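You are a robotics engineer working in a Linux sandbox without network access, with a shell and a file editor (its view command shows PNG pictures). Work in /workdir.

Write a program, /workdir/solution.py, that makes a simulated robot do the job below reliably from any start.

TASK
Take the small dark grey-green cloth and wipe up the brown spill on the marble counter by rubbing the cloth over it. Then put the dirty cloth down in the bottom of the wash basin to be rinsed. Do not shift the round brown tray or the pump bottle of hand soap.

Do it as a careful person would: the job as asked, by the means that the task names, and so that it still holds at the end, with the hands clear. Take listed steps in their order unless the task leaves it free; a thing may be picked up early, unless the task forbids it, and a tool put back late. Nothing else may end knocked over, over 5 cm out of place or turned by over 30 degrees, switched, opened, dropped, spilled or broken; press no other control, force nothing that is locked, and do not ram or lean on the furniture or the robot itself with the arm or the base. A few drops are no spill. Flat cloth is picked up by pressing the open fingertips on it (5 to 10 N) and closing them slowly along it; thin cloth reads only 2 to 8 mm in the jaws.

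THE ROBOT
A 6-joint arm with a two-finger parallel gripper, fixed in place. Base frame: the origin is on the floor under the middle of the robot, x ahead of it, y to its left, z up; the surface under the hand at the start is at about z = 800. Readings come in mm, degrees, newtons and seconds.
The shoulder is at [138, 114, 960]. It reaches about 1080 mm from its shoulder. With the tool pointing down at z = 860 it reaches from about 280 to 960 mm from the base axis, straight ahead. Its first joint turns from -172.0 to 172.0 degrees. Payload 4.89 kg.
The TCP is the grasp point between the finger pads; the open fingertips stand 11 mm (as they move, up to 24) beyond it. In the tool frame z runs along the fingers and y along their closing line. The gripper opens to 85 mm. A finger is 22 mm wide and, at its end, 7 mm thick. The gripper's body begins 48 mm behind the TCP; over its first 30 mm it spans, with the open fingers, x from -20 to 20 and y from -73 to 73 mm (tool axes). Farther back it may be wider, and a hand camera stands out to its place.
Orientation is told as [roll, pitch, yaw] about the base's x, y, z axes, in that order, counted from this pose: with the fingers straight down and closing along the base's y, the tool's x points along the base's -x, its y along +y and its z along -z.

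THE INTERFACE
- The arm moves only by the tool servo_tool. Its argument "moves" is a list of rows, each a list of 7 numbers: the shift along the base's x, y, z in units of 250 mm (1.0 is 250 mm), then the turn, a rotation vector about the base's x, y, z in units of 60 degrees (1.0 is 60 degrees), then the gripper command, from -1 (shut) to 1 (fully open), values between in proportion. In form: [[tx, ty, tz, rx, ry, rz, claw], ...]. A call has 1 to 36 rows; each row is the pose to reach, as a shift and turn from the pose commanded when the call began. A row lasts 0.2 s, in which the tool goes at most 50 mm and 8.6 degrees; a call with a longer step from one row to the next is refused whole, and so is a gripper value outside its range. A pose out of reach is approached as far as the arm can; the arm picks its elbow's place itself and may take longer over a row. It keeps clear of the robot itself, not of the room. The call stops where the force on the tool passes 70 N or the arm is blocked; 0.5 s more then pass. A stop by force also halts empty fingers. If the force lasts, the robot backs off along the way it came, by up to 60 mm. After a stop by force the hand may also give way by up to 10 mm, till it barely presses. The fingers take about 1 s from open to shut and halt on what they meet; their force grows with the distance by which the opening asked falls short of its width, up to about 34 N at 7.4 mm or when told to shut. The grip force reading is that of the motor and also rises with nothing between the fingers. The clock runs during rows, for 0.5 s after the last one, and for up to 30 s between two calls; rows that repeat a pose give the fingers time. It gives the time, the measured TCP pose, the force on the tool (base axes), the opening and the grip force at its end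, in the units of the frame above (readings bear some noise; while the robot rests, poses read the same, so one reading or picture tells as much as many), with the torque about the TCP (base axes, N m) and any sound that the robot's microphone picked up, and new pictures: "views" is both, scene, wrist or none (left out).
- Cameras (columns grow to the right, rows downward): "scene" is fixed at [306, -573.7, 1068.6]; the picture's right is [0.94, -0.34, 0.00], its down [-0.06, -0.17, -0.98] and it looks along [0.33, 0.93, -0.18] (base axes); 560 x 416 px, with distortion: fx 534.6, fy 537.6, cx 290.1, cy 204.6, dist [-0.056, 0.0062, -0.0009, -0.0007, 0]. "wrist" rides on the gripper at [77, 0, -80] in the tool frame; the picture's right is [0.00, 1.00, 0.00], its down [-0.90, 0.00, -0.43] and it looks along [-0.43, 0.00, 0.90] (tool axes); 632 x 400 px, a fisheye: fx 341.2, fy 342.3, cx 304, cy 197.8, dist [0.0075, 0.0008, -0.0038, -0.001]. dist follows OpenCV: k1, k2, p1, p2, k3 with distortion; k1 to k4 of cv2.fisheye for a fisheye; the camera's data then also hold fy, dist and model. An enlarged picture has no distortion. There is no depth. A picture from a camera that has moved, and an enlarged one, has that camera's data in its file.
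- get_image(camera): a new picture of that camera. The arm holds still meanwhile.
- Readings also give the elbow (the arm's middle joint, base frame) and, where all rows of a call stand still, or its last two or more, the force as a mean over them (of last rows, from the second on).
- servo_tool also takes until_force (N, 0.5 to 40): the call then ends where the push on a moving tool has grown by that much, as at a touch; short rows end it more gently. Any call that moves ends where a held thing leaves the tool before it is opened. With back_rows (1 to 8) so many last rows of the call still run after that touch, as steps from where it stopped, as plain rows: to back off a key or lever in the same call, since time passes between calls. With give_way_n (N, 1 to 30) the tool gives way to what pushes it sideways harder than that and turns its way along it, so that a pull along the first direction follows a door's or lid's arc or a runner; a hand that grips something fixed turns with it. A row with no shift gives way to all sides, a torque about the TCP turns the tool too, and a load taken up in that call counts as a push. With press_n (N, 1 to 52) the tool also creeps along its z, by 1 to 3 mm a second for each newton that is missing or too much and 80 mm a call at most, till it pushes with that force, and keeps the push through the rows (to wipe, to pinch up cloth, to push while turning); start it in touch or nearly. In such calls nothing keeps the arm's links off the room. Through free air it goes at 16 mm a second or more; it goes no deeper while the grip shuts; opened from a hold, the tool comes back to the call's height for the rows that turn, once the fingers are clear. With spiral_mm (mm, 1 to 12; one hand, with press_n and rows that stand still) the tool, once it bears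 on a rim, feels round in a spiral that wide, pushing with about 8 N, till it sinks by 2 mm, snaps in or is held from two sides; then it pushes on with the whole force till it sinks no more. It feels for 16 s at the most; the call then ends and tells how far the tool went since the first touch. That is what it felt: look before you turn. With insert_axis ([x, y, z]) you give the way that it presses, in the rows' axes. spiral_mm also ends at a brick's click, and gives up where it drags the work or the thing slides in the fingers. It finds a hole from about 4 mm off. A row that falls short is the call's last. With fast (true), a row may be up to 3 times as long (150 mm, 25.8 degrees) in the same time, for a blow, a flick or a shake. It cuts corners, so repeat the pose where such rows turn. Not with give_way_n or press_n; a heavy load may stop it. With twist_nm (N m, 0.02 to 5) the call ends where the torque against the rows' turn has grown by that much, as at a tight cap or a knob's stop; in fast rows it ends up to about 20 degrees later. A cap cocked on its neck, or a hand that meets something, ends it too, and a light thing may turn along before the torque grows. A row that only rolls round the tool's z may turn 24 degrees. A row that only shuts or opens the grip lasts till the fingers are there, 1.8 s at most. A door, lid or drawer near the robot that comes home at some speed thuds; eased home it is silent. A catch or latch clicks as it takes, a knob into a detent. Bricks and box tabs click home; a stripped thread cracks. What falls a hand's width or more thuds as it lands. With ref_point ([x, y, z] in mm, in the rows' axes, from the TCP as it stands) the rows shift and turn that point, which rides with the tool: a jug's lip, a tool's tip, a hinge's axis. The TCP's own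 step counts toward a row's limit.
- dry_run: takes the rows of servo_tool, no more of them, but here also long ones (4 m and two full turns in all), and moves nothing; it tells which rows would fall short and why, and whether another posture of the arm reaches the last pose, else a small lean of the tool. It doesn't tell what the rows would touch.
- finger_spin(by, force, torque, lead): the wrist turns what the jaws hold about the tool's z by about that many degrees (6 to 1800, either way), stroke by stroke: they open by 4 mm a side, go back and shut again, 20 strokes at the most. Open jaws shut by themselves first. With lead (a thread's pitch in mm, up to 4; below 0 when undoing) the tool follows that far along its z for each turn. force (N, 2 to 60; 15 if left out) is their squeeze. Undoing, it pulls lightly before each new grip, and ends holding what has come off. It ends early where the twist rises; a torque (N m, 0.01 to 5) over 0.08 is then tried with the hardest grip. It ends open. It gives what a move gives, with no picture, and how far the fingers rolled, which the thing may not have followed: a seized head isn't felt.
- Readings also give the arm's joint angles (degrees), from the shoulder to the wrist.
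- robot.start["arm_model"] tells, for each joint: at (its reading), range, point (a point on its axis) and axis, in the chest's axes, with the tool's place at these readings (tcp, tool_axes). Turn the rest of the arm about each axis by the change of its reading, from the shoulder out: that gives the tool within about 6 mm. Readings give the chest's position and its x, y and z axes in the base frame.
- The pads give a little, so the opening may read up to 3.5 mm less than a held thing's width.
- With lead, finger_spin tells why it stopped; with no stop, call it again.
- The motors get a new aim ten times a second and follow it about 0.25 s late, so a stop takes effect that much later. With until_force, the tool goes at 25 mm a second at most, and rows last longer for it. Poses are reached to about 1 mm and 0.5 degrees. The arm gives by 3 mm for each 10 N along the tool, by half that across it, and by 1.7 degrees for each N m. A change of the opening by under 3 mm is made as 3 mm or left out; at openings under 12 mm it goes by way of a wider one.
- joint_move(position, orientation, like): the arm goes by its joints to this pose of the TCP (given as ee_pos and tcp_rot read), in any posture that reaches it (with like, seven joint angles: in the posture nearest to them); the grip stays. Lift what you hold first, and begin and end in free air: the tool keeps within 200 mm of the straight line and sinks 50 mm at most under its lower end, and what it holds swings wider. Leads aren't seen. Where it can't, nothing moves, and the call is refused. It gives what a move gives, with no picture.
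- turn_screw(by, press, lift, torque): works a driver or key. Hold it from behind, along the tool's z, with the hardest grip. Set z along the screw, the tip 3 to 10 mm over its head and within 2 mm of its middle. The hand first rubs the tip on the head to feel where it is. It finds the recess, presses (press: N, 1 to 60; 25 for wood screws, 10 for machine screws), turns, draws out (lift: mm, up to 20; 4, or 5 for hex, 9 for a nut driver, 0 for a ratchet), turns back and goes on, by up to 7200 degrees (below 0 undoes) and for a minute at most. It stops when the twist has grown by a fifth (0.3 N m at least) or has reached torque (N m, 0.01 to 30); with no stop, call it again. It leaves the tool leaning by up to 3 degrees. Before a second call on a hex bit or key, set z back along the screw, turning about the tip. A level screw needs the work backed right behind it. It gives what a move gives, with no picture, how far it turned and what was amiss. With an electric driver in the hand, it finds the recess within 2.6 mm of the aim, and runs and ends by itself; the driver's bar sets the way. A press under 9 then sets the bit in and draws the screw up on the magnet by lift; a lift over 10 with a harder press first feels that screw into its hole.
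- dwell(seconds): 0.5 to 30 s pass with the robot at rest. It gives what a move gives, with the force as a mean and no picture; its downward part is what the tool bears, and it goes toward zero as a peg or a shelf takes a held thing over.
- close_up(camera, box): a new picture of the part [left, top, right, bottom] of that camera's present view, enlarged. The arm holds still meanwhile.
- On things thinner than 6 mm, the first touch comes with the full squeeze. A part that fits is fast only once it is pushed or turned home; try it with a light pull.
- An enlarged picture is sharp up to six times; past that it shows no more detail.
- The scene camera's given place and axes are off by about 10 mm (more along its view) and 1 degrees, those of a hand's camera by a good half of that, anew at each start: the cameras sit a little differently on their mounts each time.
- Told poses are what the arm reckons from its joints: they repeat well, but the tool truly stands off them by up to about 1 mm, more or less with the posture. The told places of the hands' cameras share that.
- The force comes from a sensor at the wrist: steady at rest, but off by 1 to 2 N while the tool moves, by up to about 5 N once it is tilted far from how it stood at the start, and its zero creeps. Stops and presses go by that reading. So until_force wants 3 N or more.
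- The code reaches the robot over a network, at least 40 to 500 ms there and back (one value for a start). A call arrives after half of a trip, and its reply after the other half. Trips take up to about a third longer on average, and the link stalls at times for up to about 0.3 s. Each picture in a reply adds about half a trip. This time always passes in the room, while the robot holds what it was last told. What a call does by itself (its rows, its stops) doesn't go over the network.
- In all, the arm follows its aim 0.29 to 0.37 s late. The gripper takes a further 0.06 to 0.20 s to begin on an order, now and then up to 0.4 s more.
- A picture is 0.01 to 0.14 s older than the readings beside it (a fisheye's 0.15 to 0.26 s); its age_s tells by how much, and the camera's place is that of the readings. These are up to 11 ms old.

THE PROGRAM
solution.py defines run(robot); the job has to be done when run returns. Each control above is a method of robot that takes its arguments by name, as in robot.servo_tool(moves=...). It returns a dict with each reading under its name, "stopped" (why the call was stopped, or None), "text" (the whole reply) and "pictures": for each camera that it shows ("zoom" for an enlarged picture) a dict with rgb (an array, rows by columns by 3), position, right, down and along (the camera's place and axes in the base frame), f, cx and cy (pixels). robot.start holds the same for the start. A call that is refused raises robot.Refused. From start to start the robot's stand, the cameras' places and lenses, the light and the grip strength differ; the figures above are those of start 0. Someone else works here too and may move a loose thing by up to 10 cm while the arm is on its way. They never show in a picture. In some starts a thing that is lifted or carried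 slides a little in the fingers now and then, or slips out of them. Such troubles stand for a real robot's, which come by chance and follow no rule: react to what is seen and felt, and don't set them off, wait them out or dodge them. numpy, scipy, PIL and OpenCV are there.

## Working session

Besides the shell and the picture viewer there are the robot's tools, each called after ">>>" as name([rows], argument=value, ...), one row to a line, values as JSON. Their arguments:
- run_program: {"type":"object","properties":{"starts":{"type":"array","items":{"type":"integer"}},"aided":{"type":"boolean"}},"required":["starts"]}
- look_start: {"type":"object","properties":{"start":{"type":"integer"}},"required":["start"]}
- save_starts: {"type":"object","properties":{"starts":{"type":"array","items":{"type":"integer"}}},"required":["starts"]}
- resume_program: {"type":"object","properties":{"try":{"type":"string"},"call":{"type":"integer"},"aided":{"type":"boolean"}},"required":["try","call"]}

Start 0 reads:
time_s: 0.0
ee_pos: [441.8, -100.3, 1057.0]
tcp_rot: [0.0, 0.0, 0.0]
ft_force: [0.0, 0.0, 0.0]
torque: [0.0, 0.0, 0.0]
width: 85.2
grasp_force: 0.0
joint angles: [-34.6, -15.6, 0.0, 115.9, 100.3, 90.0, -34.6]
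elbow: [-30.2, 70.9, 1369.0]
chest position: [-0.1, 0.0, 960.1]
chest axes: [[1.0, 0.0, 0.0], [0.0, 1.0, 0.0], [0.0, 0.0, 1.0]]
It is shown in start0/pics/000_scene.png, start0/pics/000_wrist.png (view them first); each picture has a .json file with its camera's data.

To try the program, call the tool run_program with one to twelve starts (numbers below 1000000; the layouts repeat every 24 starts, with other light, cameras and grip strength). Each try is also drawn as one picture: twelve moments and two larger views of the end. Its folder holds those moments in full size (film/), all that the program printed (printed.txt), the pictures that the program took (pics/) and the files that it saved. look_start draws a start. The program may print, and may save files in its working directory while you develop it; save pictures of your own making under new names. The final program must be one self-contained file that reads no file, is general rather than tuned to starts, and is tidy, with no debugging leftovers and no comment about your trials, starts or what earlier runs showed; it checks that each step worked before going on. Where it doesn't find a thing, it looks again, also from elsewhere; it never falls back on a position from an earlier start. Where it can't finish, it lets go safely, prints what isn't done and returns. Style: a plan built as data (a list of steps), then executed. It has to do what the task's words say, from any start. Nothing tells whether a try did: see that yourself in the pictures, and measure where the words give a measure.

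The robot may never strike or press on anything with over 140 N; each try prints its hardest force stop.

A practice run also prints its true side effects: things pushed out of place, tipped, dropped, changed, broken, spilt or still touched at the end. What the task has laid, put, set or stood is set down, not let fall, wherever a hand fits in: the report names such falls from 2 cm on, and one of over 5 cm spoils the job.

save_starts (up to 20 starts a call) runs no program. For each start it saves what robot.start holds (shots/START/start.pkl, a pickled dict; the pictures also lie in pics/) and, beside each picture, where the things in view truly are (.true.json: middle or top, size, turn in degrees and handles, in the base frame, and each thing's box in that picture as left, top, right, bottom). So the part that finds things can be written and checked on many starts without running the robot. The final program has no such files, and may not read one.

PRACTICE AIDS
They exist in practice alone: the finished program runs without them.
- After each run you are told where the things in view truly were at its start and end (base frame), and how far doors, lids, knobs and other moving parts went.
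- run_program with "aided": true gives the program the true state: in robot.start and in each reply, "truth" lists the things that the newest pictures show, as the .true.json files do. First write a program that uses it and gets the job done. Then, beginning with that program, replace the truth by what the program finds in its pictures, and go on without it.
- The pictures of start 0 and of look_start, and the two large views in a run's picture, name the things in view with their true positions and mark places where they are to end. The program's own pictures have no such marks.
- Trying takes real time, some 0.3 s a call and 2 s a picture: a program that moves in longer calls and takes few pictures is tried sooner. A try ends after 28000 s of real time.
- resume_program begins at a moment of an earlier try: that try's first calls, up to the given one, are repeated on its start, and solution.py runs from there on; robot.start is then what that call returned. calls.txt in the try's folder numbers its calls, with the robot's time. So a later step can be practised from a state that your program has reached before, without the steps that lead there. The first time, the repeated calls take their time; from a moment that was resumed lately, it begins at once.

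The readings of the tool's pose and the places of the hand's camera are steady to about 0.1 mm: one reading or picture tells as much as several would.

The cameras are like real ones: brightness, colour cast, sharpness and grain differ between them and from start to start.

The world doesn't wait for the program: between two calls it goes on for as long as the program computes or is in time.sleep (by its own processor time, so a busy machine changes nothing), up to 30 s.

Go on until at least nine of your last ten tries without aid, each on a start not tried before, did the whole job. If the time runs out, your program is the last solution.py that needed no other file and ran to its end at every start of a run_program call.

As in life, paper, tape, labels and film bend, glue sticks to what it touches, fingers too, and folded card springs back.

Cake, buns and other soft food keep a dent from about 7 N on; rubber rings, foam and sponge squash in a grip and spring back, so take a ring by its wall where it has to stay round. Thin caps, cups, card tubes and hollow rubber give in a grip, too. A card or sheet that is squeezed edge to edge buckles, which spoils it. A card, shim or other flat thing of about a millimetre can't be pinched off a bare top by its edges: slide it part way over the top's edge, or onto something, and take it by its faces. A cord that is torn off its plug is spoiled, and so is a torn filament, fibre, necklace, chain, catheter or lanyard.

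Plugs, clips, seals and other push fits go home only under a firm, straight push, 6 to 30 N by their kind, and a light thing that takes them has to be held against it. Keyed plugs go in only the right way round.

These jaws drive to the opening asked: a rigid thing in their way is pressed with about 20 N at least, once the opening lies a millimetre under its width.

```bash
cd /workdir; ls -laR . | head -50; cat start0/pics/*.json; nproc; free -g; python3 -c "import cv2, numpy, scipy; print(cv2.__version__, numpy.__version__, scipy.__version__)"; pip list 2>/dev/null
```

```text
.:
total 16
drwxr-xr-x  4 agent agent 4096 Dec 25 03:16 .
drwxr-xr-x 22 root  root  4096 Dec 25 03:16 ..
drwxr-xr-x  2 agent agent 4096 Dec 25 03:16 pics
drwxr-xr-x  3 agent agent 4096 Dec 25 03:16 start0

./pics:
total 8
drwxr-xr-x 2 agent agent 4096 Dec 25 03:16 .
drwxr-xr-x 4 agent agent 4096 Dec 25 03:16 ..

./start0:
total 12
drwxr-xr-x 3 agent agent 4096 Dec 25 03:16 .
drwxr-xr-x 4 agent agent 4096 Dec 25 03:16 ..
drwxr-xr-x 2 agent agent 4096 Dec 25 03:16 pics

./start0/pics:
total 604
drwxr-xr-x 2 agent agent   4096 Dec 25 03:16 .
drwxr-xr-x 3 agent agent   4096 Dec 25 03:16 ..
-rw-r--r-- 1 agent agent    276 Jan  1  1970 000_scene.json
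-rw-r--r-- 1 agent agent 313403 Jan  1  1970 000_scene.png
-rw-r--r-- 1 agent agent    269 Jan  1  1970 000_wrist.json
-rw-r--r-- 1 agent agent 283260 Jan  1  1970 000_wrist.png
{"position": [306.0, -573.7, 1068.6], "right": [0.9416, -0.3367, 0.0], "down": [-0.0592, -0.1655, -0.9844], "along": [0.3315, 0.9269, -0.1758], "f": 534.6, "cx": 290.1, "cy": 204.6, "fy": 537.6, "dist": [-0.056, 0.0062, -0.0009, -0.0007, 0], "model": "radial", "age_s": 0.015}{"position": [363.6, -100.7, 1136.0], "right": [-0.0003, 1.0, 0.0003], "down": [0.9033, 0.0001, 0.4289], "along": [0.4289, 0.0005, -0.9033], "f": 341.2, "cx": 304.0, "cy": 197.8, "fy": 342.3, "dist": [0.0075, 0.0008, -0.0038, -0.001], "model": "fisheye", "age_s": 0.16}2
               total        used        free      shared  buff/cache   available
Mem:               3           0           3           0           0           3
Swap:              0           0           0
4.12.0 2.3.5 1.16.1
```

View /workdir/start0/pics/000_scene.png

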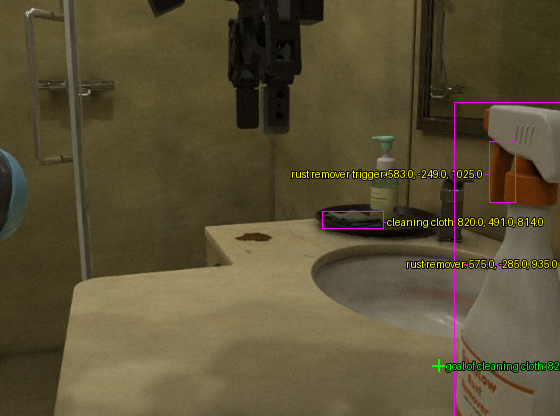

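View /workdir/start0/pics/000_wrist.png

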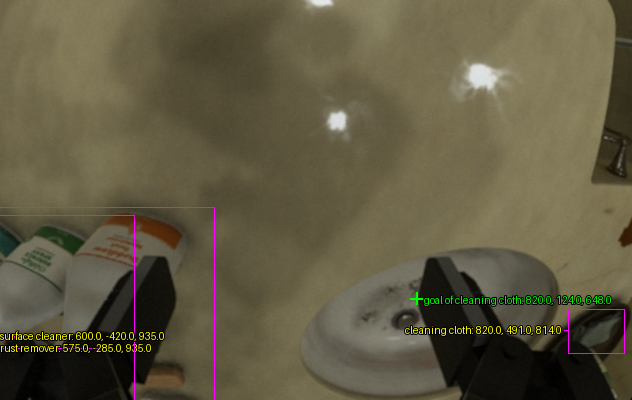

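>>> save_starts(starts=[0,1,2,3,4,5,6,7,8,9,10,11,12,13,14,15,16,17,18,19])

```text
shots/0: start.pkl, pics/000_scene.true.json, pics/000_wrist.true.json
shots/1: start.pkl, pics/000_scene.true.json, pics/000_wrist.true.json
shots/2: start.pkl, pics/000_scene.true.json, pics/000_wrist.true.json
shots/3: start.pkl, pics/000_scene.true.json, pics/000_wrist.true.json
shots/4: start.pkl, pics/000_scene.true.json, pics/000_wrist.true.json
shots/5: start.pkl, pics/000_scene.true.json, pics/000_wrist.true.json
shots/6: start.pkl, pics/000_scene.true.json, pics/000_wrist.true.json
shots/7: start.pkl, pics/000_scene.true.json, pics/000_wrist.true.json
shots/8: start.pkl, pics/000_scene.true.json, pics/000_wrist.true.json
shots/9: start.pkl, pics/000_scene.true.json, pics/000_wrist.true.json
shots/10: start.pkl, pics/000_scene.true.json, pics/000_wrist.true.json
shots/11: start.pkl, pics/000_scene.true.json, pics/000_wrist.true.json
shots/12: start.pkl, pics/000_scene.true.json, pics/000_wrist.true.json
shots/13: start.pkl, pics/000_scene.true.json, pics/000_wrist.true.json
shots/14: start.pkl, pics/000_scene.true.json, pics/000_wrist.true.json
shots/15: start.pkl, pics/000_scene.true.json, pics/000_wrist.true.json
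shots/16: start.pkl, pics/000_scene.true.json, pics/000_wrist.true.json
shots/17: start.pkl, pics/000_scene.true.json, pics/000_wrist.true.json
shots/18: start.pkl, pics/000_scene.true.json, pics/000_wrist.true.json
shots/19: start.pkl, pics/000_scene.true.json, pics/000_wrist.true.json
```

>>> look_start(start=1)

```text
time_s: 0.0
ee_pos: [576.6, -137.8, 1091.5]
tcp_rot: [0.0, 0.0, 0.0]
ft_force: [0.0, 0.0, 0.0]
torque: [0.0, 0.0, 0.0]
width: 85.2
grasp_force: 0.0
joint angles: [-29.4, 3.9, 0.0, 93.5, 97.4, 90.0, -29.4]
elbow: [88.1, -8.0, 1384.0]
chest position: [0.0, -0.0, 960.1]
chest axes: [[1.0, -0.0002, 0.0], [0.0002, 1.0, 0.0], [0.0, 0.0, 1.0]]
pictures: runs/002_start1/pics/000_scene.png, runs/002_start1/pics/000_wrist.png
```

>>> save_starts(starts=[20,21,22,23,24,25,26,27,48,49])

```text
shots/20: start.pkl, pics/000_scene.true.json, pics/000_wrist.true.json
shots/21: start.pkl, pics/000_scene.true.json, pics/000_wrist.true.json
shots/22: start.pkl, pics/000_scene.true.json, pics/000_wrist.true.json
shots/23: start.pkl, pics/000_scene.true.json, pics/000_wrist.true.json
shots/24: start.pkl, pics/000_scene.true.json, pics/000_wrist.true.json
shots/25: start.pkl, pics/000_scene.true.json, pics/000_wrist.true.json
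shots/26: start.pkl, pics/000_scene.true.json, pics/000_wrist.true.json
shots/27: start.pkl, pics/000_scene.true.json, pics/000_wrist.true.json
shots/48: start.pkl, pics/000_scene.true.json, pics/000_wrist.true.json
shots/49: start.pkl, pics/000_scene.true.json, pics/000_wrist.true.json
```

```bash
cd /workdir; cat shots/0/pics/*.true.json; echo; python3 -c "
import pickle,pprint
s=pickle.load(open('shots/0/start.pkl','rb'))
for k,v in s.items():
    if k=='pictures':
        for c,p in v.items(): print(c,{a:(b if a!='rgb' else b.shape) for a,b in p.items()})
    else: print(k,':',v)
"
```

```text
{"time_s": 0.0, "things": [{"name": "cleaning cloth", "centre": [820.0, 491.0, 814.0], "corners": [[864.0, 432.0, 806.0], [853.0, 558.0, 817.0], [773.0, 556.0, 821.0], [780.0, 436.0, 822.0]], "top_z": 831.0, "own_corners": [[770.0, 548.0, 816.0], [773.0, 556.0, 821.0], [853.0, 552.0, 806.0], [854.0, 541.0, 805.0]], "lies_open": 0.18, "box": [322, 211, 383, 228]}, {"name": "wash basin", "top": [820.0, 124.0, 648.0], "size": [180.0, 120.0], "yaw": -90.0}, {"name": "rust remover trigger", "centre": [583.0, -249.0, 1025.0], "handles": [[584.0, -242.0, 1020.0]], "moves": "turns", "axis": [-0.98, 0.21, 0.0], "pivot": [582.0, -253.0, 1048.0], "now": -0.0, "shut_open": [0.0, 20.0], "box": [489, 141, 515, 202]}, {"name": "rust remover", "centre": [575.0, -285.0, 935.0], "size": [111.0, 58.0, 270.0], "yaw": -102.0, "tilt": 0, "foot_top_z": [800.0, 1070.0], "box": [454, 102, 582, 422]}, {"name": "surface cleaner", "centre": [600.0, -420.0, 935.0], "size": [111.0, 58.0, 270.0], "yaw": -108.0, "tilt": 0, "foot_top_z": [800.0, 1070.0]}]}{"time_s": 0.0, "things": [{"name": "cleaning cloth", "centre": [820.0, 491.0, 814.0], "corners": [[864.0, 432.0, 806.0], [853.0, 558.0, 817.0], [773.0, 556.0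, 821.0], [780.0, 436.0, 822.0]], "top_z": 831.0, "own_corners": [[770.0, 548.0, 816.0], [773.0, 556.0, 821.0], [853.0, 552.0, 806.0], [854.0, 541.0, 805.0]], "lies_open": 0.18, "box": [568, 309, 624, 353]}, {"name": "wash basin", "top": [820.0, 124.0, 648.0], "size": [180.0, 120.0], "yaw": -90.0}, {"name": "rust remover trigger", "centre": [583.0, -249.0, 1025.0], "handles": [[584.0, -242.0, 1020.0]], "moves": "turns", "axis": [-0.98, 0.21, 0.0], "pivot": [582.0, -253.0, 1048.0], "now": -0.0, "shut_open": [0.0, 20.0]}, {"name": "rust remover", "centre": [575.0, -285.0, 935.0], "size": [111.0, 58.0, 270.0], "yaw": -102.0, "tilt": 0, "foot_top_z": [800.0, 1070.0], "box": [-19, 207, 214, 484]}, {"name": "surface cleaner", "centre": [600.0, -420.0, 935.0], "size": [111.0, 58.0, 270.0], "yaw": -108.0, "tilt": 0, "foot_top_z": [800.0, 1070.0], "box": [-83, 215, 134, 477]}]}
stopped : None
text : time_s: 0.0
ee_pos: [441.8, -100.3, 1057.0]
tcp_rot: [0.0, 0.0, 0.0]
ft_force: [0.0, 0.0, 0.0]
torque: [0.0, 0.0, 0.0]
width: 85.2
grasp_force: 0.0
joint angles: [-34.6, -15.6, 0.0, 115.9, 100.3, 90.0, -34.6]
elbow: [-30.2, 70.9, 1369.0]
chest position: [-0.1, 0.0, 960.1]
chest axes: [[1.0, 0.0, 0.0], [0.0, 1.0, 0.0], [0.0, 0.0, 1.0]]
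time_s : 0.0
ee_pos : [441.8, -100.3, 1057.0]
tcp_rot : [0.0, 0.0, 0.0]
ft_force : [0.0, 0.0, 0.0]
torque : [0.0, 0.0, 0.0]
width : 85.2
grasp_force : 0.0
joint angles : [-34.6, -15.6, 0.0, 115.9, 100.3, 90.0, -34.6]
elbow : [-30.2, 70.9, 1369.0]
chest position : [-0.1, 0.0, 960.1]
chest axes : [[1.0, 0.0, 0.0], [0.0, 1.0, 0.0], [0.0, 0.0, 1.0]]
scene {'position': array([ 306. , -573.7, 1068.6]), 'right': array([ 0.9416, -0.3367,  0.    ]), 'down': array([-0.0592, -0.1655, -0.9844]), 'along': array([ 0.3315,  0.9269, -0.1758]), 'f': 534.6, 'cx': 290.1, 'cy': 204.6, 'fy': 537.6, 'dist': array([-0.056 ,  0.0062, -0.0009, -0.0007,  0.    ]), 'model': 'radial', 'age_s': 0.015, 'rgb': (416, 560, 3)}
wrist {'position': array([ 363.6, -100.7, 1136. ]), 'right': array([-3.e-04,  1.e+00,  3.e-04]), 'down': array([9.033e-01, 1.000e-04, 4.289e-01]), 'along': array([ 4.289e-01,  5.000e-04, -9.033e-01]), 'f': 341.2, 'cx': 304.0, 'cy': 197.8, 'fy': 342.3, 'dist': array([ 0.0075,  0.0008, -0.0038, -0.001 ]), 'model': 'fisheye', 'age_s': 0.16, 'rgb': (400, 632, 3)}
arm_model : {'at': [-34.55, -15.63, 0.0, 115.95, 100.31, 90.0, -34.57], 'range': [[-170.0, 170.0], [-95.0, 112.0], [0.0, 0.0], [2.0, 164.0], [-66.0, 273.0], [-170.0, 170.0], [-175.0, 175.0]], 'point': [[60.0, 0.0, 0.0], [138.3, 113.7, 0.0], [138.3, 113.7, 0.0], [-30.4, 70.7, 409.3], [287.3, -148.0, 339.1], [359.3, -43.4, 339.1], [441.7, -100.1, 239.1]], 'axis': [[0.0, 0.0, 1.0], [0.5671, 0.8236, 0.0], [0.0, 0.0, 0.0], [0.5671, 0.8236, 0.0], [-0.5671, -0.8236, 0.0], [-0.8236, 0.5671, 0.0001], [-0.0001, 0.0, -1.0]], 'slides': [False, False, False, False, False, False, False], 'tcp': [441.7, -100.1, 97.0], 'tool_axes': [[-1.0, -0.0004, 0.0001], [-0.0004, 1.0, 0.0], [-0.0001, 0.0, -1.0]]}
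```

View /workdir/runs/002_start1/pics/000_scene.png

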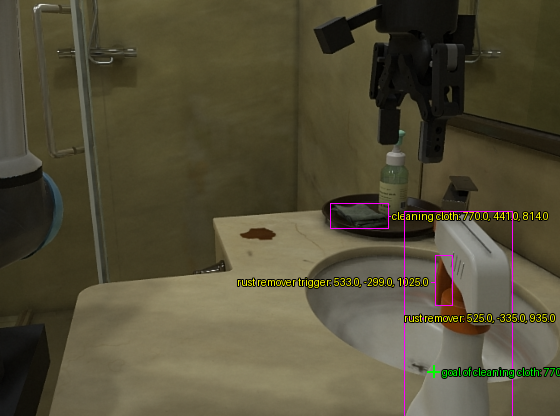

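```bash
cd /workdir; mkdir -p dev; cat > dev/m1.py <<'E'
import pickle,json,numpy as np,cv2,glob
ids=list(range(28))+[48,49]
for i in ids:
    s=pickle.load(open(f'shots/{i}/start.pkl','rb'))
    t=json.load(open(f'shots/{i}/pics/000_scene.true.json'))['things']
    d={x['name']:x for x in t}
    c=d.get('cleaning cloth',{}); b=d.get('wash basin',{})
    print(i,'ee',s['ee_pos'],s['tcp_rot'],'cam',s['scene']['position'],np.round(s['scene']['along'],2),s['scene']['f'],s['scene']['rgb'].shape[:2],s['wrist']['rgb'].shape[:2],s['wrist']['model'],s['wrist']['f'])
    print('    cloth',c.get('centre'),c.get('top_z'),c.get('lies_open'),c.get('corners'),'basin',b.get('top'),b.get('yaw'),[ (k,v.get('centre')) for k,v in d.items() if k not in('cleaning cloth','wash basin','rust remover trigger')])
for cam in ('scene','wrist'):
  for part in range(2):
    ims=[]
    for i in ids[part*12:part*12+12]:
        s=pickle.load(open(f'shots/{i}/start.pkl','rb'))
        im=cv2.resize(s[cam]['rgb'],(480,360))[:,:,::-1].copy()
        cv2.putText(im,str(i),(5,20),0,0.7,(0,255,255),2)
        ims.append(im)
    cv2.imwrite(f'dev/{cam}{part}.png',np.vstack([np.hstack(ims[r*4:r*4+4]) for r in range(3)]))
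E
python3 dev/m1.py
```

```text
Traceback (most recent call last):
  File "/workdir/dev/m1.py", line 8, in <module>
    print(i,'ee',s['ee_pos'],s['tcp_rot'],'cam',s['scene']['position'],np.round(s['scene']['along'],2),s['scene']['f'],s['scene']['rgb'].shape[:2],s['wrist']['rgb'].shape[:2],s['wrist']['model'],s['wrist']['f'])
                                                ~^^^^^^^^^
KeyError: 'scene'
```

View /workdir/dev/scene0.png

```text
The path /workdir/dev/scene0.png does not exist. Please provide a valid path.
```

View /workdir/dev/scene1.png

```text
The path /workdir/dev/scene1.png does not exist. Please provide a valid path.
```

```bash
cd /workdir; sed -i "s/s\['scene'\]/s['pictures']['scene']/g; s/s\['wrist'\]/s['pictures']['wrist']/g; s/s\[cam\]/s['pictures'][cam]/g" dev/m1.py; python3 dev/m1.py
```

```text
0 ee [441.8, -100.3, 1057.0] [0.0, 0.0, 0.0] cam [ 306.  -573.7 1068.6] [ 0.33  0.93 -0.18] 534.6 (416, 560) (400, 632) fisheye 341.2
    cloth [820.0, 491.0, 814.0] 831.0 0.18 [[864.0, 432.0, 806.0], [853.0, 558.0, 817.0], [773.0, 556.0, 821.0], [780.0, 436.0, 822.0]] basin [820.0, 124.0, 648.0] -90.0 [('rust remover', [575.0, -285.0, 935.0]), ('surface cleaner', [600.0, -420.0, 935.0])]
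1 ee [576.6, -137.8, 1091.5] [0.0, 0.0, 0.0] cam [ 327.4 -605.8 1181. ] [ 0.26  0.92 -0.3 ] 534.6 (416, 560) (400, 632) fisheye 341.2
    cloth [770.0, 441.0, 814.0] 831.0 0.18 [[814.0, 382.0, 806.0], [803.0, 508.0, 817.0], [723.0, 506.0, 821.0], [730.0, 386.0, 822.0]] basin [770.0, 73.0, 648.0] -90.0 [('rust remover', [525.0, -335.0, 935.0]), ('surface cleaner trigger', [561.0, -435.0, 1025.0]), ('sponge', [670.0, -380.0, 816.0]), ('surface cleaner', [550.0, -470.0, 935.0]), ('nail brush', [800.0, -390.0, 817.0])]
2 ee [507.4, 226.1, 1033.2] [0.0, 0.0, 0.0] cam [ 337.8 -519.8 1166.9] [ 0.25  0.92 -0.31] 526.1 (416, 560) (400, 632) fisheye 341.2
    cloth [770.0, 491.0, 814.0] 831.0 0.18 [[814.0, 432.0, 806.0], [803.0, 558.0, 817.0], [723.0, 556.0, 821.0], [730.0, 436.0, 822.0]] basin [770.0, 124.0, 648.0] -90.0 [('tap lever', [901.0, 302.0, 931.0]), ('left towel ring', [404.0, 444.0, 657.0])]
3 ee [519.3, 210.2, 1036.9] [0.0, 0.0, 0.0] cam [ 698.2 -552.9 1159.7] [-0.09  0.94 -0.33] 489.3 (416, 560) (400, 632) fisheye 341.2
    cloth [820.0, 491.0, 814.0] 831.0 0.18 [[864.0, 432.0, 806.0], [853.0, 558.0, 817.0], [773.0, 556.0, 821.0], [780.0, 436.0, 822.0]] basin [820.0, 123.0, 648.0] -90.0 []
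4 ee [392.5, 316.1, 1111.6] [0.1, -0.1, 0.1] cam [ 672.7 -569.1 1237.8] [-0.12  0.9  -0.42] 456.5 (416, 560) (400, 632) fisheye 341.2
    cloth [770.0, 441.0, 814.0] 831.0 0.18 [[814.0, 382.0, 806.0], [803.0, 508.0, 817.0], [723.0, 506.0, 821.0], [730.0, 386.0, 822.0]] basin [770.0, 74.0, 648.0] -90.0 []
5 ee [523.7, 198.1, 1087.3] [0.0, 0.1, 0.0] cam [ 852.  -543.1 1015.5] [-0.3   0.94 -0.16] 534.6 (416, 560) (400, 632) fisheye 341.2
    cloth [770.0, 491.0, 814.0] 831.0 0.18 [[814.0, 432.0, 806.0], [803.0, 558.0, 817.0], [723.0, 556.0, 821.0], [730.0, 436.0, 822.0]] basin [770.0, 123.0, 648.0] -90.0 [('tap lever', [901.0, 302.0, 931.0]), ('tap temperature swivel', [912.0, 328.0, 923.0])]
6 ee [195.4, 401.1, 1075.8] [-0.2, 0.0, 0.0] cam [ 603.7  183.3 1798.8] [ 0.02  0.23 -0.97] 381.6 (416, 560) (400, 632) fisheye 341.2
    cloth [820.0, 491.0, 814.0] 831.0 0.18 [[864.0, 432.0, 806.0], [853.0, 558.0, 817.0], [773.0, 556.0, 821.0], [780.0, 436.0, 822.0]] basin [820.0, 124.0, 648.0] -90.0 []
7 ee [593.3, 66.2, 1104.5] [0.0, 0.1, -0.1] cam [ 647.5 -595.4 1179.4] [-0.09  0.93 -0.35] 485.5 (416, 560) (400, 632) fisheye 341.2
    cloth [770.0, 441.0, 814.0] 831.0 0.18 [[814.0, 382.0, 806.0], [803.0, 508.0, 817.0], [723.0, 506.0, 821.0], [730.0, 386.0, 822.0]] basin [770.0, 73.0, 648.0] -90.0 [('tap lever', [901.0, 252.0, 931.0])]
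8 ee [534.9, 263.6, 1092.0] [0.0, 0.1, -0.1] cam [ 288.1 -507.4 1154.5] [ 0.32  0.91 -0.28] 534.6 (416, 560) (400, 632) fisheye 341.2
    cloth [770.0, 491.0, 814.0] 831.0 0.18 [[814.0, 432.0, 806.0], [803.0, 558.0, 817.0], [723.0, 556.0, 821.0], [730.0, 436.0, 822.0]] basin [770.0, 124.0, 648.0] -90.0 [('tap lever', [901.0, 302.0, 931.0]), ('tap temperature swivel', [912.0, 328.0, 923.0]), ('soap pump', [864.0, 522.0, 980.0]), ('pump collar', [865.0, 521.0, 883.0])]
9 ee [519.2, 241.7, 1049.5] [0.0, 0.0, 0.0] cam [ 810.  -548.6 1112. ] [-0.22  0.93 -0.29] 484.1 (416, 560) (400, 632) fisheye 341.2
    cloth [820.0, 491.0, 814.0] 831.0 0.18 [[864.0, 432.0, 806.0], [853.0, 558.0, 817.0], [773.0, 556.0, 821.0], [780.0, 436.0, 822.0]] basin [820.0, 124.0, 648.0] -90.0 [('left towel ring', [454.0, 444.0, 657.0])]
10 ee [488.8, -74.5, 1031.1] [0.0, 0.0, 0.0] cam [-138.2  500.6 1227.5] [ 0.88 -0.38 -0.3 ] 534.6 (416, 560) (400, 632) fisheye 341.2
    cloth [770.0, 441.0, 814.0] 831.0 0.18 [[814.0, 382.0, 806.0], [803.0, 508.0, 817.0], [723.0, 506.0, 821.0], [730.0, 386.0, 822.0]] basin [770.0, 74.0, 648.0] -90.0 [('rust remover', [525.0, -335.0, 935.0]), ('sponge', [670.0, -380.0, 816.0]), ('surface cleaner', [550.0, -470.0, 935.0])]
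11 ee [571.4, -72.0, 1106.6] [0.0, 0.0, 0.0] cam [ -68.8  657.4 1194.7] [ 0.83 -0.49 -0.28] 534.6 (416, 560) (400, 632) fisheye 341.2
    cloth [770.0, 491.0, 814.0] 831.0 0.18 [[814.0, 432.0, 806.0], [803.0, 558.0, 817.0], [723.0, 556.0, 821.0], [730.0, 436.0, 822.0]] basin [770.0, 123.0, 648.0] -90.0 [('rust remover', [525.0, -285.0, 935.0]), ('surface cleaner trigger', [561.0, -385.0, 1025.0]), ('sponge', [670.0, -330.0, 816.0]), ('surface cleaner', [550.0, -420.0, 935.0])]
12 ee [365.0, 370.5, 1027.1] [0.0, 0.0, 0.0] cam [ 592.5 -602.3 1169.5] [-0.03  0.94 -0.34] 494.5 (416, 560) (400, 632) fisheye 341.2
    cloth [770.0, 441.0, 814.0] 831.0 0.18 [[814.0, 382.0, 806.0], [803.0, 508.0, 817.0], [723.0, 506.0, 821.0], [730.0, 386.0, 822.0]] basin [770.0, 73.0, 648.0] -90.0 [('left towel ring', [404.0, 394.0, 657.0])]
13 ee [560.4, -4.7, 1108.0] [0.0, 0.0, 0.0] cam [ -81.2  678.2 1207. ] [ 0.83 -0.48 -0.29] 534.6 (416, 560) (400, 632) fisheye 341.2
    cloth [770.0, 491.0, 814.0] 831.0 0.18 [[814.0, 432.0, 806.0], [803.0, 558.0, 817.0], [723.0, 556.0, 821.0], [730.0, 436.0, 822.0]] basin [770.0, 124.0, 648.0] -90.0 [('rust remover', [525.0, -285.0, 935.0]), ('surface cleaner trigger', [561.0, -385.0, 1025.0])]
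14 ee [338.9, 359.5, 1083.9] [0.0, 0.0, -0.1] cam [ 822.8 -581.9 1105.6] [-0.28  0.93 -0.26] 521.4 (416, 560) (400, 632) fisheye 341.2
    cloth [770.0, 441.0, 814.0] 831.0 0.18 [[814.0, 382.0, 806.0], [803.0, 508.0, 817.0], [723.0, 506.0, 821.0], [730.0, 386.0, 822.0]] basin None None [('left towel ring', [404.0, 394.0, 657.0])]
15 ee [210.5, 377.2, 1115.8] [0.1, 0.0, 0.0] cam [ 790.9 -573.8 1062.5] [-0.28  0.94 -0.21] 534.6 (416, 560) (400, 632) fisheye 341.2
    cloth [770.0, 491.0, 814.0] 831.0 0.18 [[814.0, 432.0, 806.0], [803.0, 558.0, 817.0], [723.0, 556.0, 821.0], [730.0, 436.0, 822.0]] basin [770.0, 124.0, 648.0] -90.0 []
16 ee [204.2, 522.4, 1069.2] [0.0, 0.0, 0.0] cam [ 221.2 -550.  1106.9] [ 0.37  0.9  -0.21] 534.6 (416, 560) (400, 632) fisheye 341.2
    cloth [770.0, 491.0, 814.0] 831.0 0.18 [[814.0, 432.0, 806.0], [803.0, 558.0, 817.0], [723.0, 556.0, 821.0], [730.0, 436.0, 822.0]] basin None None [('shower door', [-26.0, 867.0, 984.0])]
17 ee [426.7, -80.9, 1025.4] [0.0, 0.0, -0.1] cam [ 680.9 -588.4 1151.3] [-0.16  0.94 -0.31] 503.5 (416, 560) (400, 632) fisheye 341.2
    cloth [770.0, 491.0, 814.0] 831.0 0.18 [[814.0, 432.0, 806.0], [803.0, 558.0, 817.0], [723.0, 556.0, 821.0], [730.0, 436.0, 822.0]] basin [770.0, 124.0, 648.0] -90.0 [('rust remover', [525.0, -285.0, 935.0]), ('surface cleaner trigger', [561.0, -385.0, 1025.0]), ('surface cleaner', [550.0, -420.0, 935.0]), ('sponge', [670.0, -330.0, 816.0])]
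18 ee [515.2, 351.8, 1126.4] [0.0, 0.0, -0.1] cam [ 459.8 -546.9 1166.6] [ 0.12  0.94 -0.32] 509.4 (416, 560) (400, 632) fisheye 341.2
    cloth [770.0, 491.0, 814.0] 831.0 0.18 [[814.0, 432.0, 806.0], [803.0, 558.0, 817.0], [723.0, 556.0, 821.0], [730.0, 436.0, 822.0]] basin [770.0, 123.0, 648.0] -90.0 [('soap pump', [864.0, 522.0, 980.0]), ('tap lever', [901.0, 302.0, 931.0]), ('pump collar', [865.0, 520.0, 883.0]), ('tap temperature swivel', [912.0, 328.0, 923.0])]
19 ee [409.8, 475.1, 1098.8] [0.0, 0.0, 0.0] cam [ 872.  -533.8 1027.7] [-0.32  0.93 -0.18] 534.6 (416, 560) (400, 632) fisheye 341.2
    cloth [770.0, 491.0, 814.0] 831.0 0.18 [[814.0, 432.0, 806.0], [803.0, 558.0, 817.0], [723.0, 556.0, 821.0], [730.0, 436.0, 822.0]] basin None None [('left towel ring', [404.0, 444.0, 657.0])]
20 ee [440.8, 363.3, 1045.7] [0.0, 0.0, 0.0] cam [ 598.6 -545.7 1190.5] [-0.03  0.93 -0.36] 490.9 (416, 560) (400, 632) fisheye 341.2
    cloth [770.0, 491.0, 814.0] 831.0 0.18 [[814.0, 432.0, 806.0], [803.0, 558.0, 817.0], [723.0, 556.0, 821.0], [730.0, 436.0, 822.0]] basin [770.0, 123.0, 648.0] -90.0 [('left towel ring', [404.0, 444.0, 657.0])]
21 ee [554.2, 84.7, 1032.3] [0.0, -0.1, 0.0] cam [ 409.3  365.5 1722.8] [ 0.21 -0.03 -0.98] 439.4 (416, 560) (400, 632) fisheye 341.2
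    cloth [770.0, 491.0, 814.0] 831.0 0.18 [[814.0, 432.0, 806.0], [803.0, 558.0, 817.0], [723.0, 556.0, 821.0], [730.0, 436.0, 822.0]] basin [770.0, 123.0, 648.0] -90.0 [('rust remover', [525.0, -285.0, 935.0]), ('tap lever', [901.0, 302.0, 931.0])]
22 ee [283.1, 547.3, 1073.5] [-0.2, 0.1, 0.0] cam [ 295.6 -504.9 1182.3] [ 0.3   0.9  -0.32] 534.6 (416, 560) (400, 632) fisheye 341.2
    cloth [770.0, 491.0, 814.0] 831.0 0.18 [[814.0, 432.0, 806.0], [803.0, 558.0, 817.0], [723.0, 556.0, 821.0], [730.0, 436.0, 822.0]] basin [770.0, 123.0, 648.0] -90.0 [('left towel ring', [404.0, 444.0, 657.0])]
23 ee [544.0, 134.5, 1102.2] [0.0, 0.0, 0.0] cam [ 320.8 -502.9 1197.9] [ 0.28  0.9  -0.34] 525.8 (416, 560) (400, 632) fisheye 341.2
    cloth [770.0, 491.0, 814.0] 831.0 0.18 [[814.0, 432.0, 806.0], [803.0, 558.0, 817.0], [723.0, 556.0, 821.0], [730.0, 436.0, 822.0]] basin [770.0, 123.0, 648.0] -90.0 [('tap lever', [901.0, 302.0, 931.0])]
24 ee [411.4, 412.5, 1085.1] [0.0, 0.0, 0.0] cam [ 722.1 -529.6 1215.3] [-0.12  0.91 -0.4 ] 457.7 (416, 560) (400, 632) fisheye 341.2
    cloth [820.0, 491.0, 814.0] 831.0 0.18 [[864.0, 432.0, 806.0], [853.0, 558.0, 817.0], [773.0, 556.0, 821.0], [780.0, 436.0, 822.0]] basin [820.0, 123.0, 648.0] -90.0 [('left towel ring', [454.0, 444.0, 657.0])]
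25 ee [574.6, -214.1, 1105.9] [0.0, 0.0, 0.0] cam [ 776.3 -699.6 1125.4] [-0.21  0.95 -0.25] 534.6 (416, 560) (400, 632) fisheye 341.2
    cloth [770.0, 441.0, 814.0] 831.0 0.18 [[814.0, 382.0, 806.0], [803.0, 508.0, 817.0], [723.0, 506.0, 821.0], [730.0, 386.0, 822.0]] basin [770.0, 73.0, 648.0] -90.0 [('surface cleaner trigger', [561.0, -435.0, 1025.0]), ('rust remover', [525.0, -335.0, 935.0]), ('surface cleaner', [550.0, -470.0, 935.0]), ('sponge', [670.0, -380.0, 816.0]), ('nail brush', [800.0, -390.0, 817.0])]
26 ee [518.1, 219.0, 1062.8] [0.0, 0.0, 0.0] cam [ 665.1 -556.5 1144. ] [-0.11  0.94 -0.32] 490.3 (416, 560) (400, 632) fisheye 341.2
    cloth [770.0, 491.0, 814.0] 831.0 0.18 [[814.0, 432.0, 806.0], [803.0, 558.0, 817.0], [723.0, 556.0, 821.0], [730.0, 436.0, 822.0]] basin [770.0, 124.0, 648.0] -90.0 [('tap lever', [901.0, 302.0, 931.0])]
27 ee [376.2, 272.8, 1093.3] [0.0, 0.1, -0.1] cam [ 312.5 -480.4 1200.1] [ 0.34  0.88 -0.34] 534.6 (416, 560) (400, 632) fisheye 341.2
    cloth [820.0, 491.0, 814.0] 831.0 0.18 [[864.0, 432.0, 806.0], [853.0, 558.0, 817.0], [773.0, 556.0, 821.0], [780.0, 436.0, 822.0]] basin [820.0, 123.0, 648.0] -90.0 []
48 ee [461.1, 290.5, 1082.3] [0.0, 0.0, 0.1] cam [ 737.  -573.  1068.2] [-0.13  0.97 -0.21] 534.6 (416, 560) (400, 632) fisheye 341.2
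    cloth [820.0, 491.0, 814.0] 831.0 0.18 [[864.0, 432.0, 806.0], [853.0, 558.0, 817.0], [773.0, 556.0, 821.0], [780.0, 436.0, 822.0]] basin [820.0, 123.0, 648.0] -90.0 []
49 ee [168.1, 443.6, 1101.2] [0.0, 0.0, 0.0] cam [ 762.  -619.  1138.5] [-0.24  0.92 -0.31] 492.2 (416, 560) (400, 632) fisheye 341.2
    cloth [770.0, 441.0, 814.0] 831.0 0.18 [[814.0, 382.0, 806.0], [803.0, 508.0, 817.0], [723.0, 506.0, 821.0], [730.0, 386.0, 822.0]] basin [770.0, 74.0, 648.0] -90.0 [('shower door', [-26.0, 817.0, 984.0])]
```

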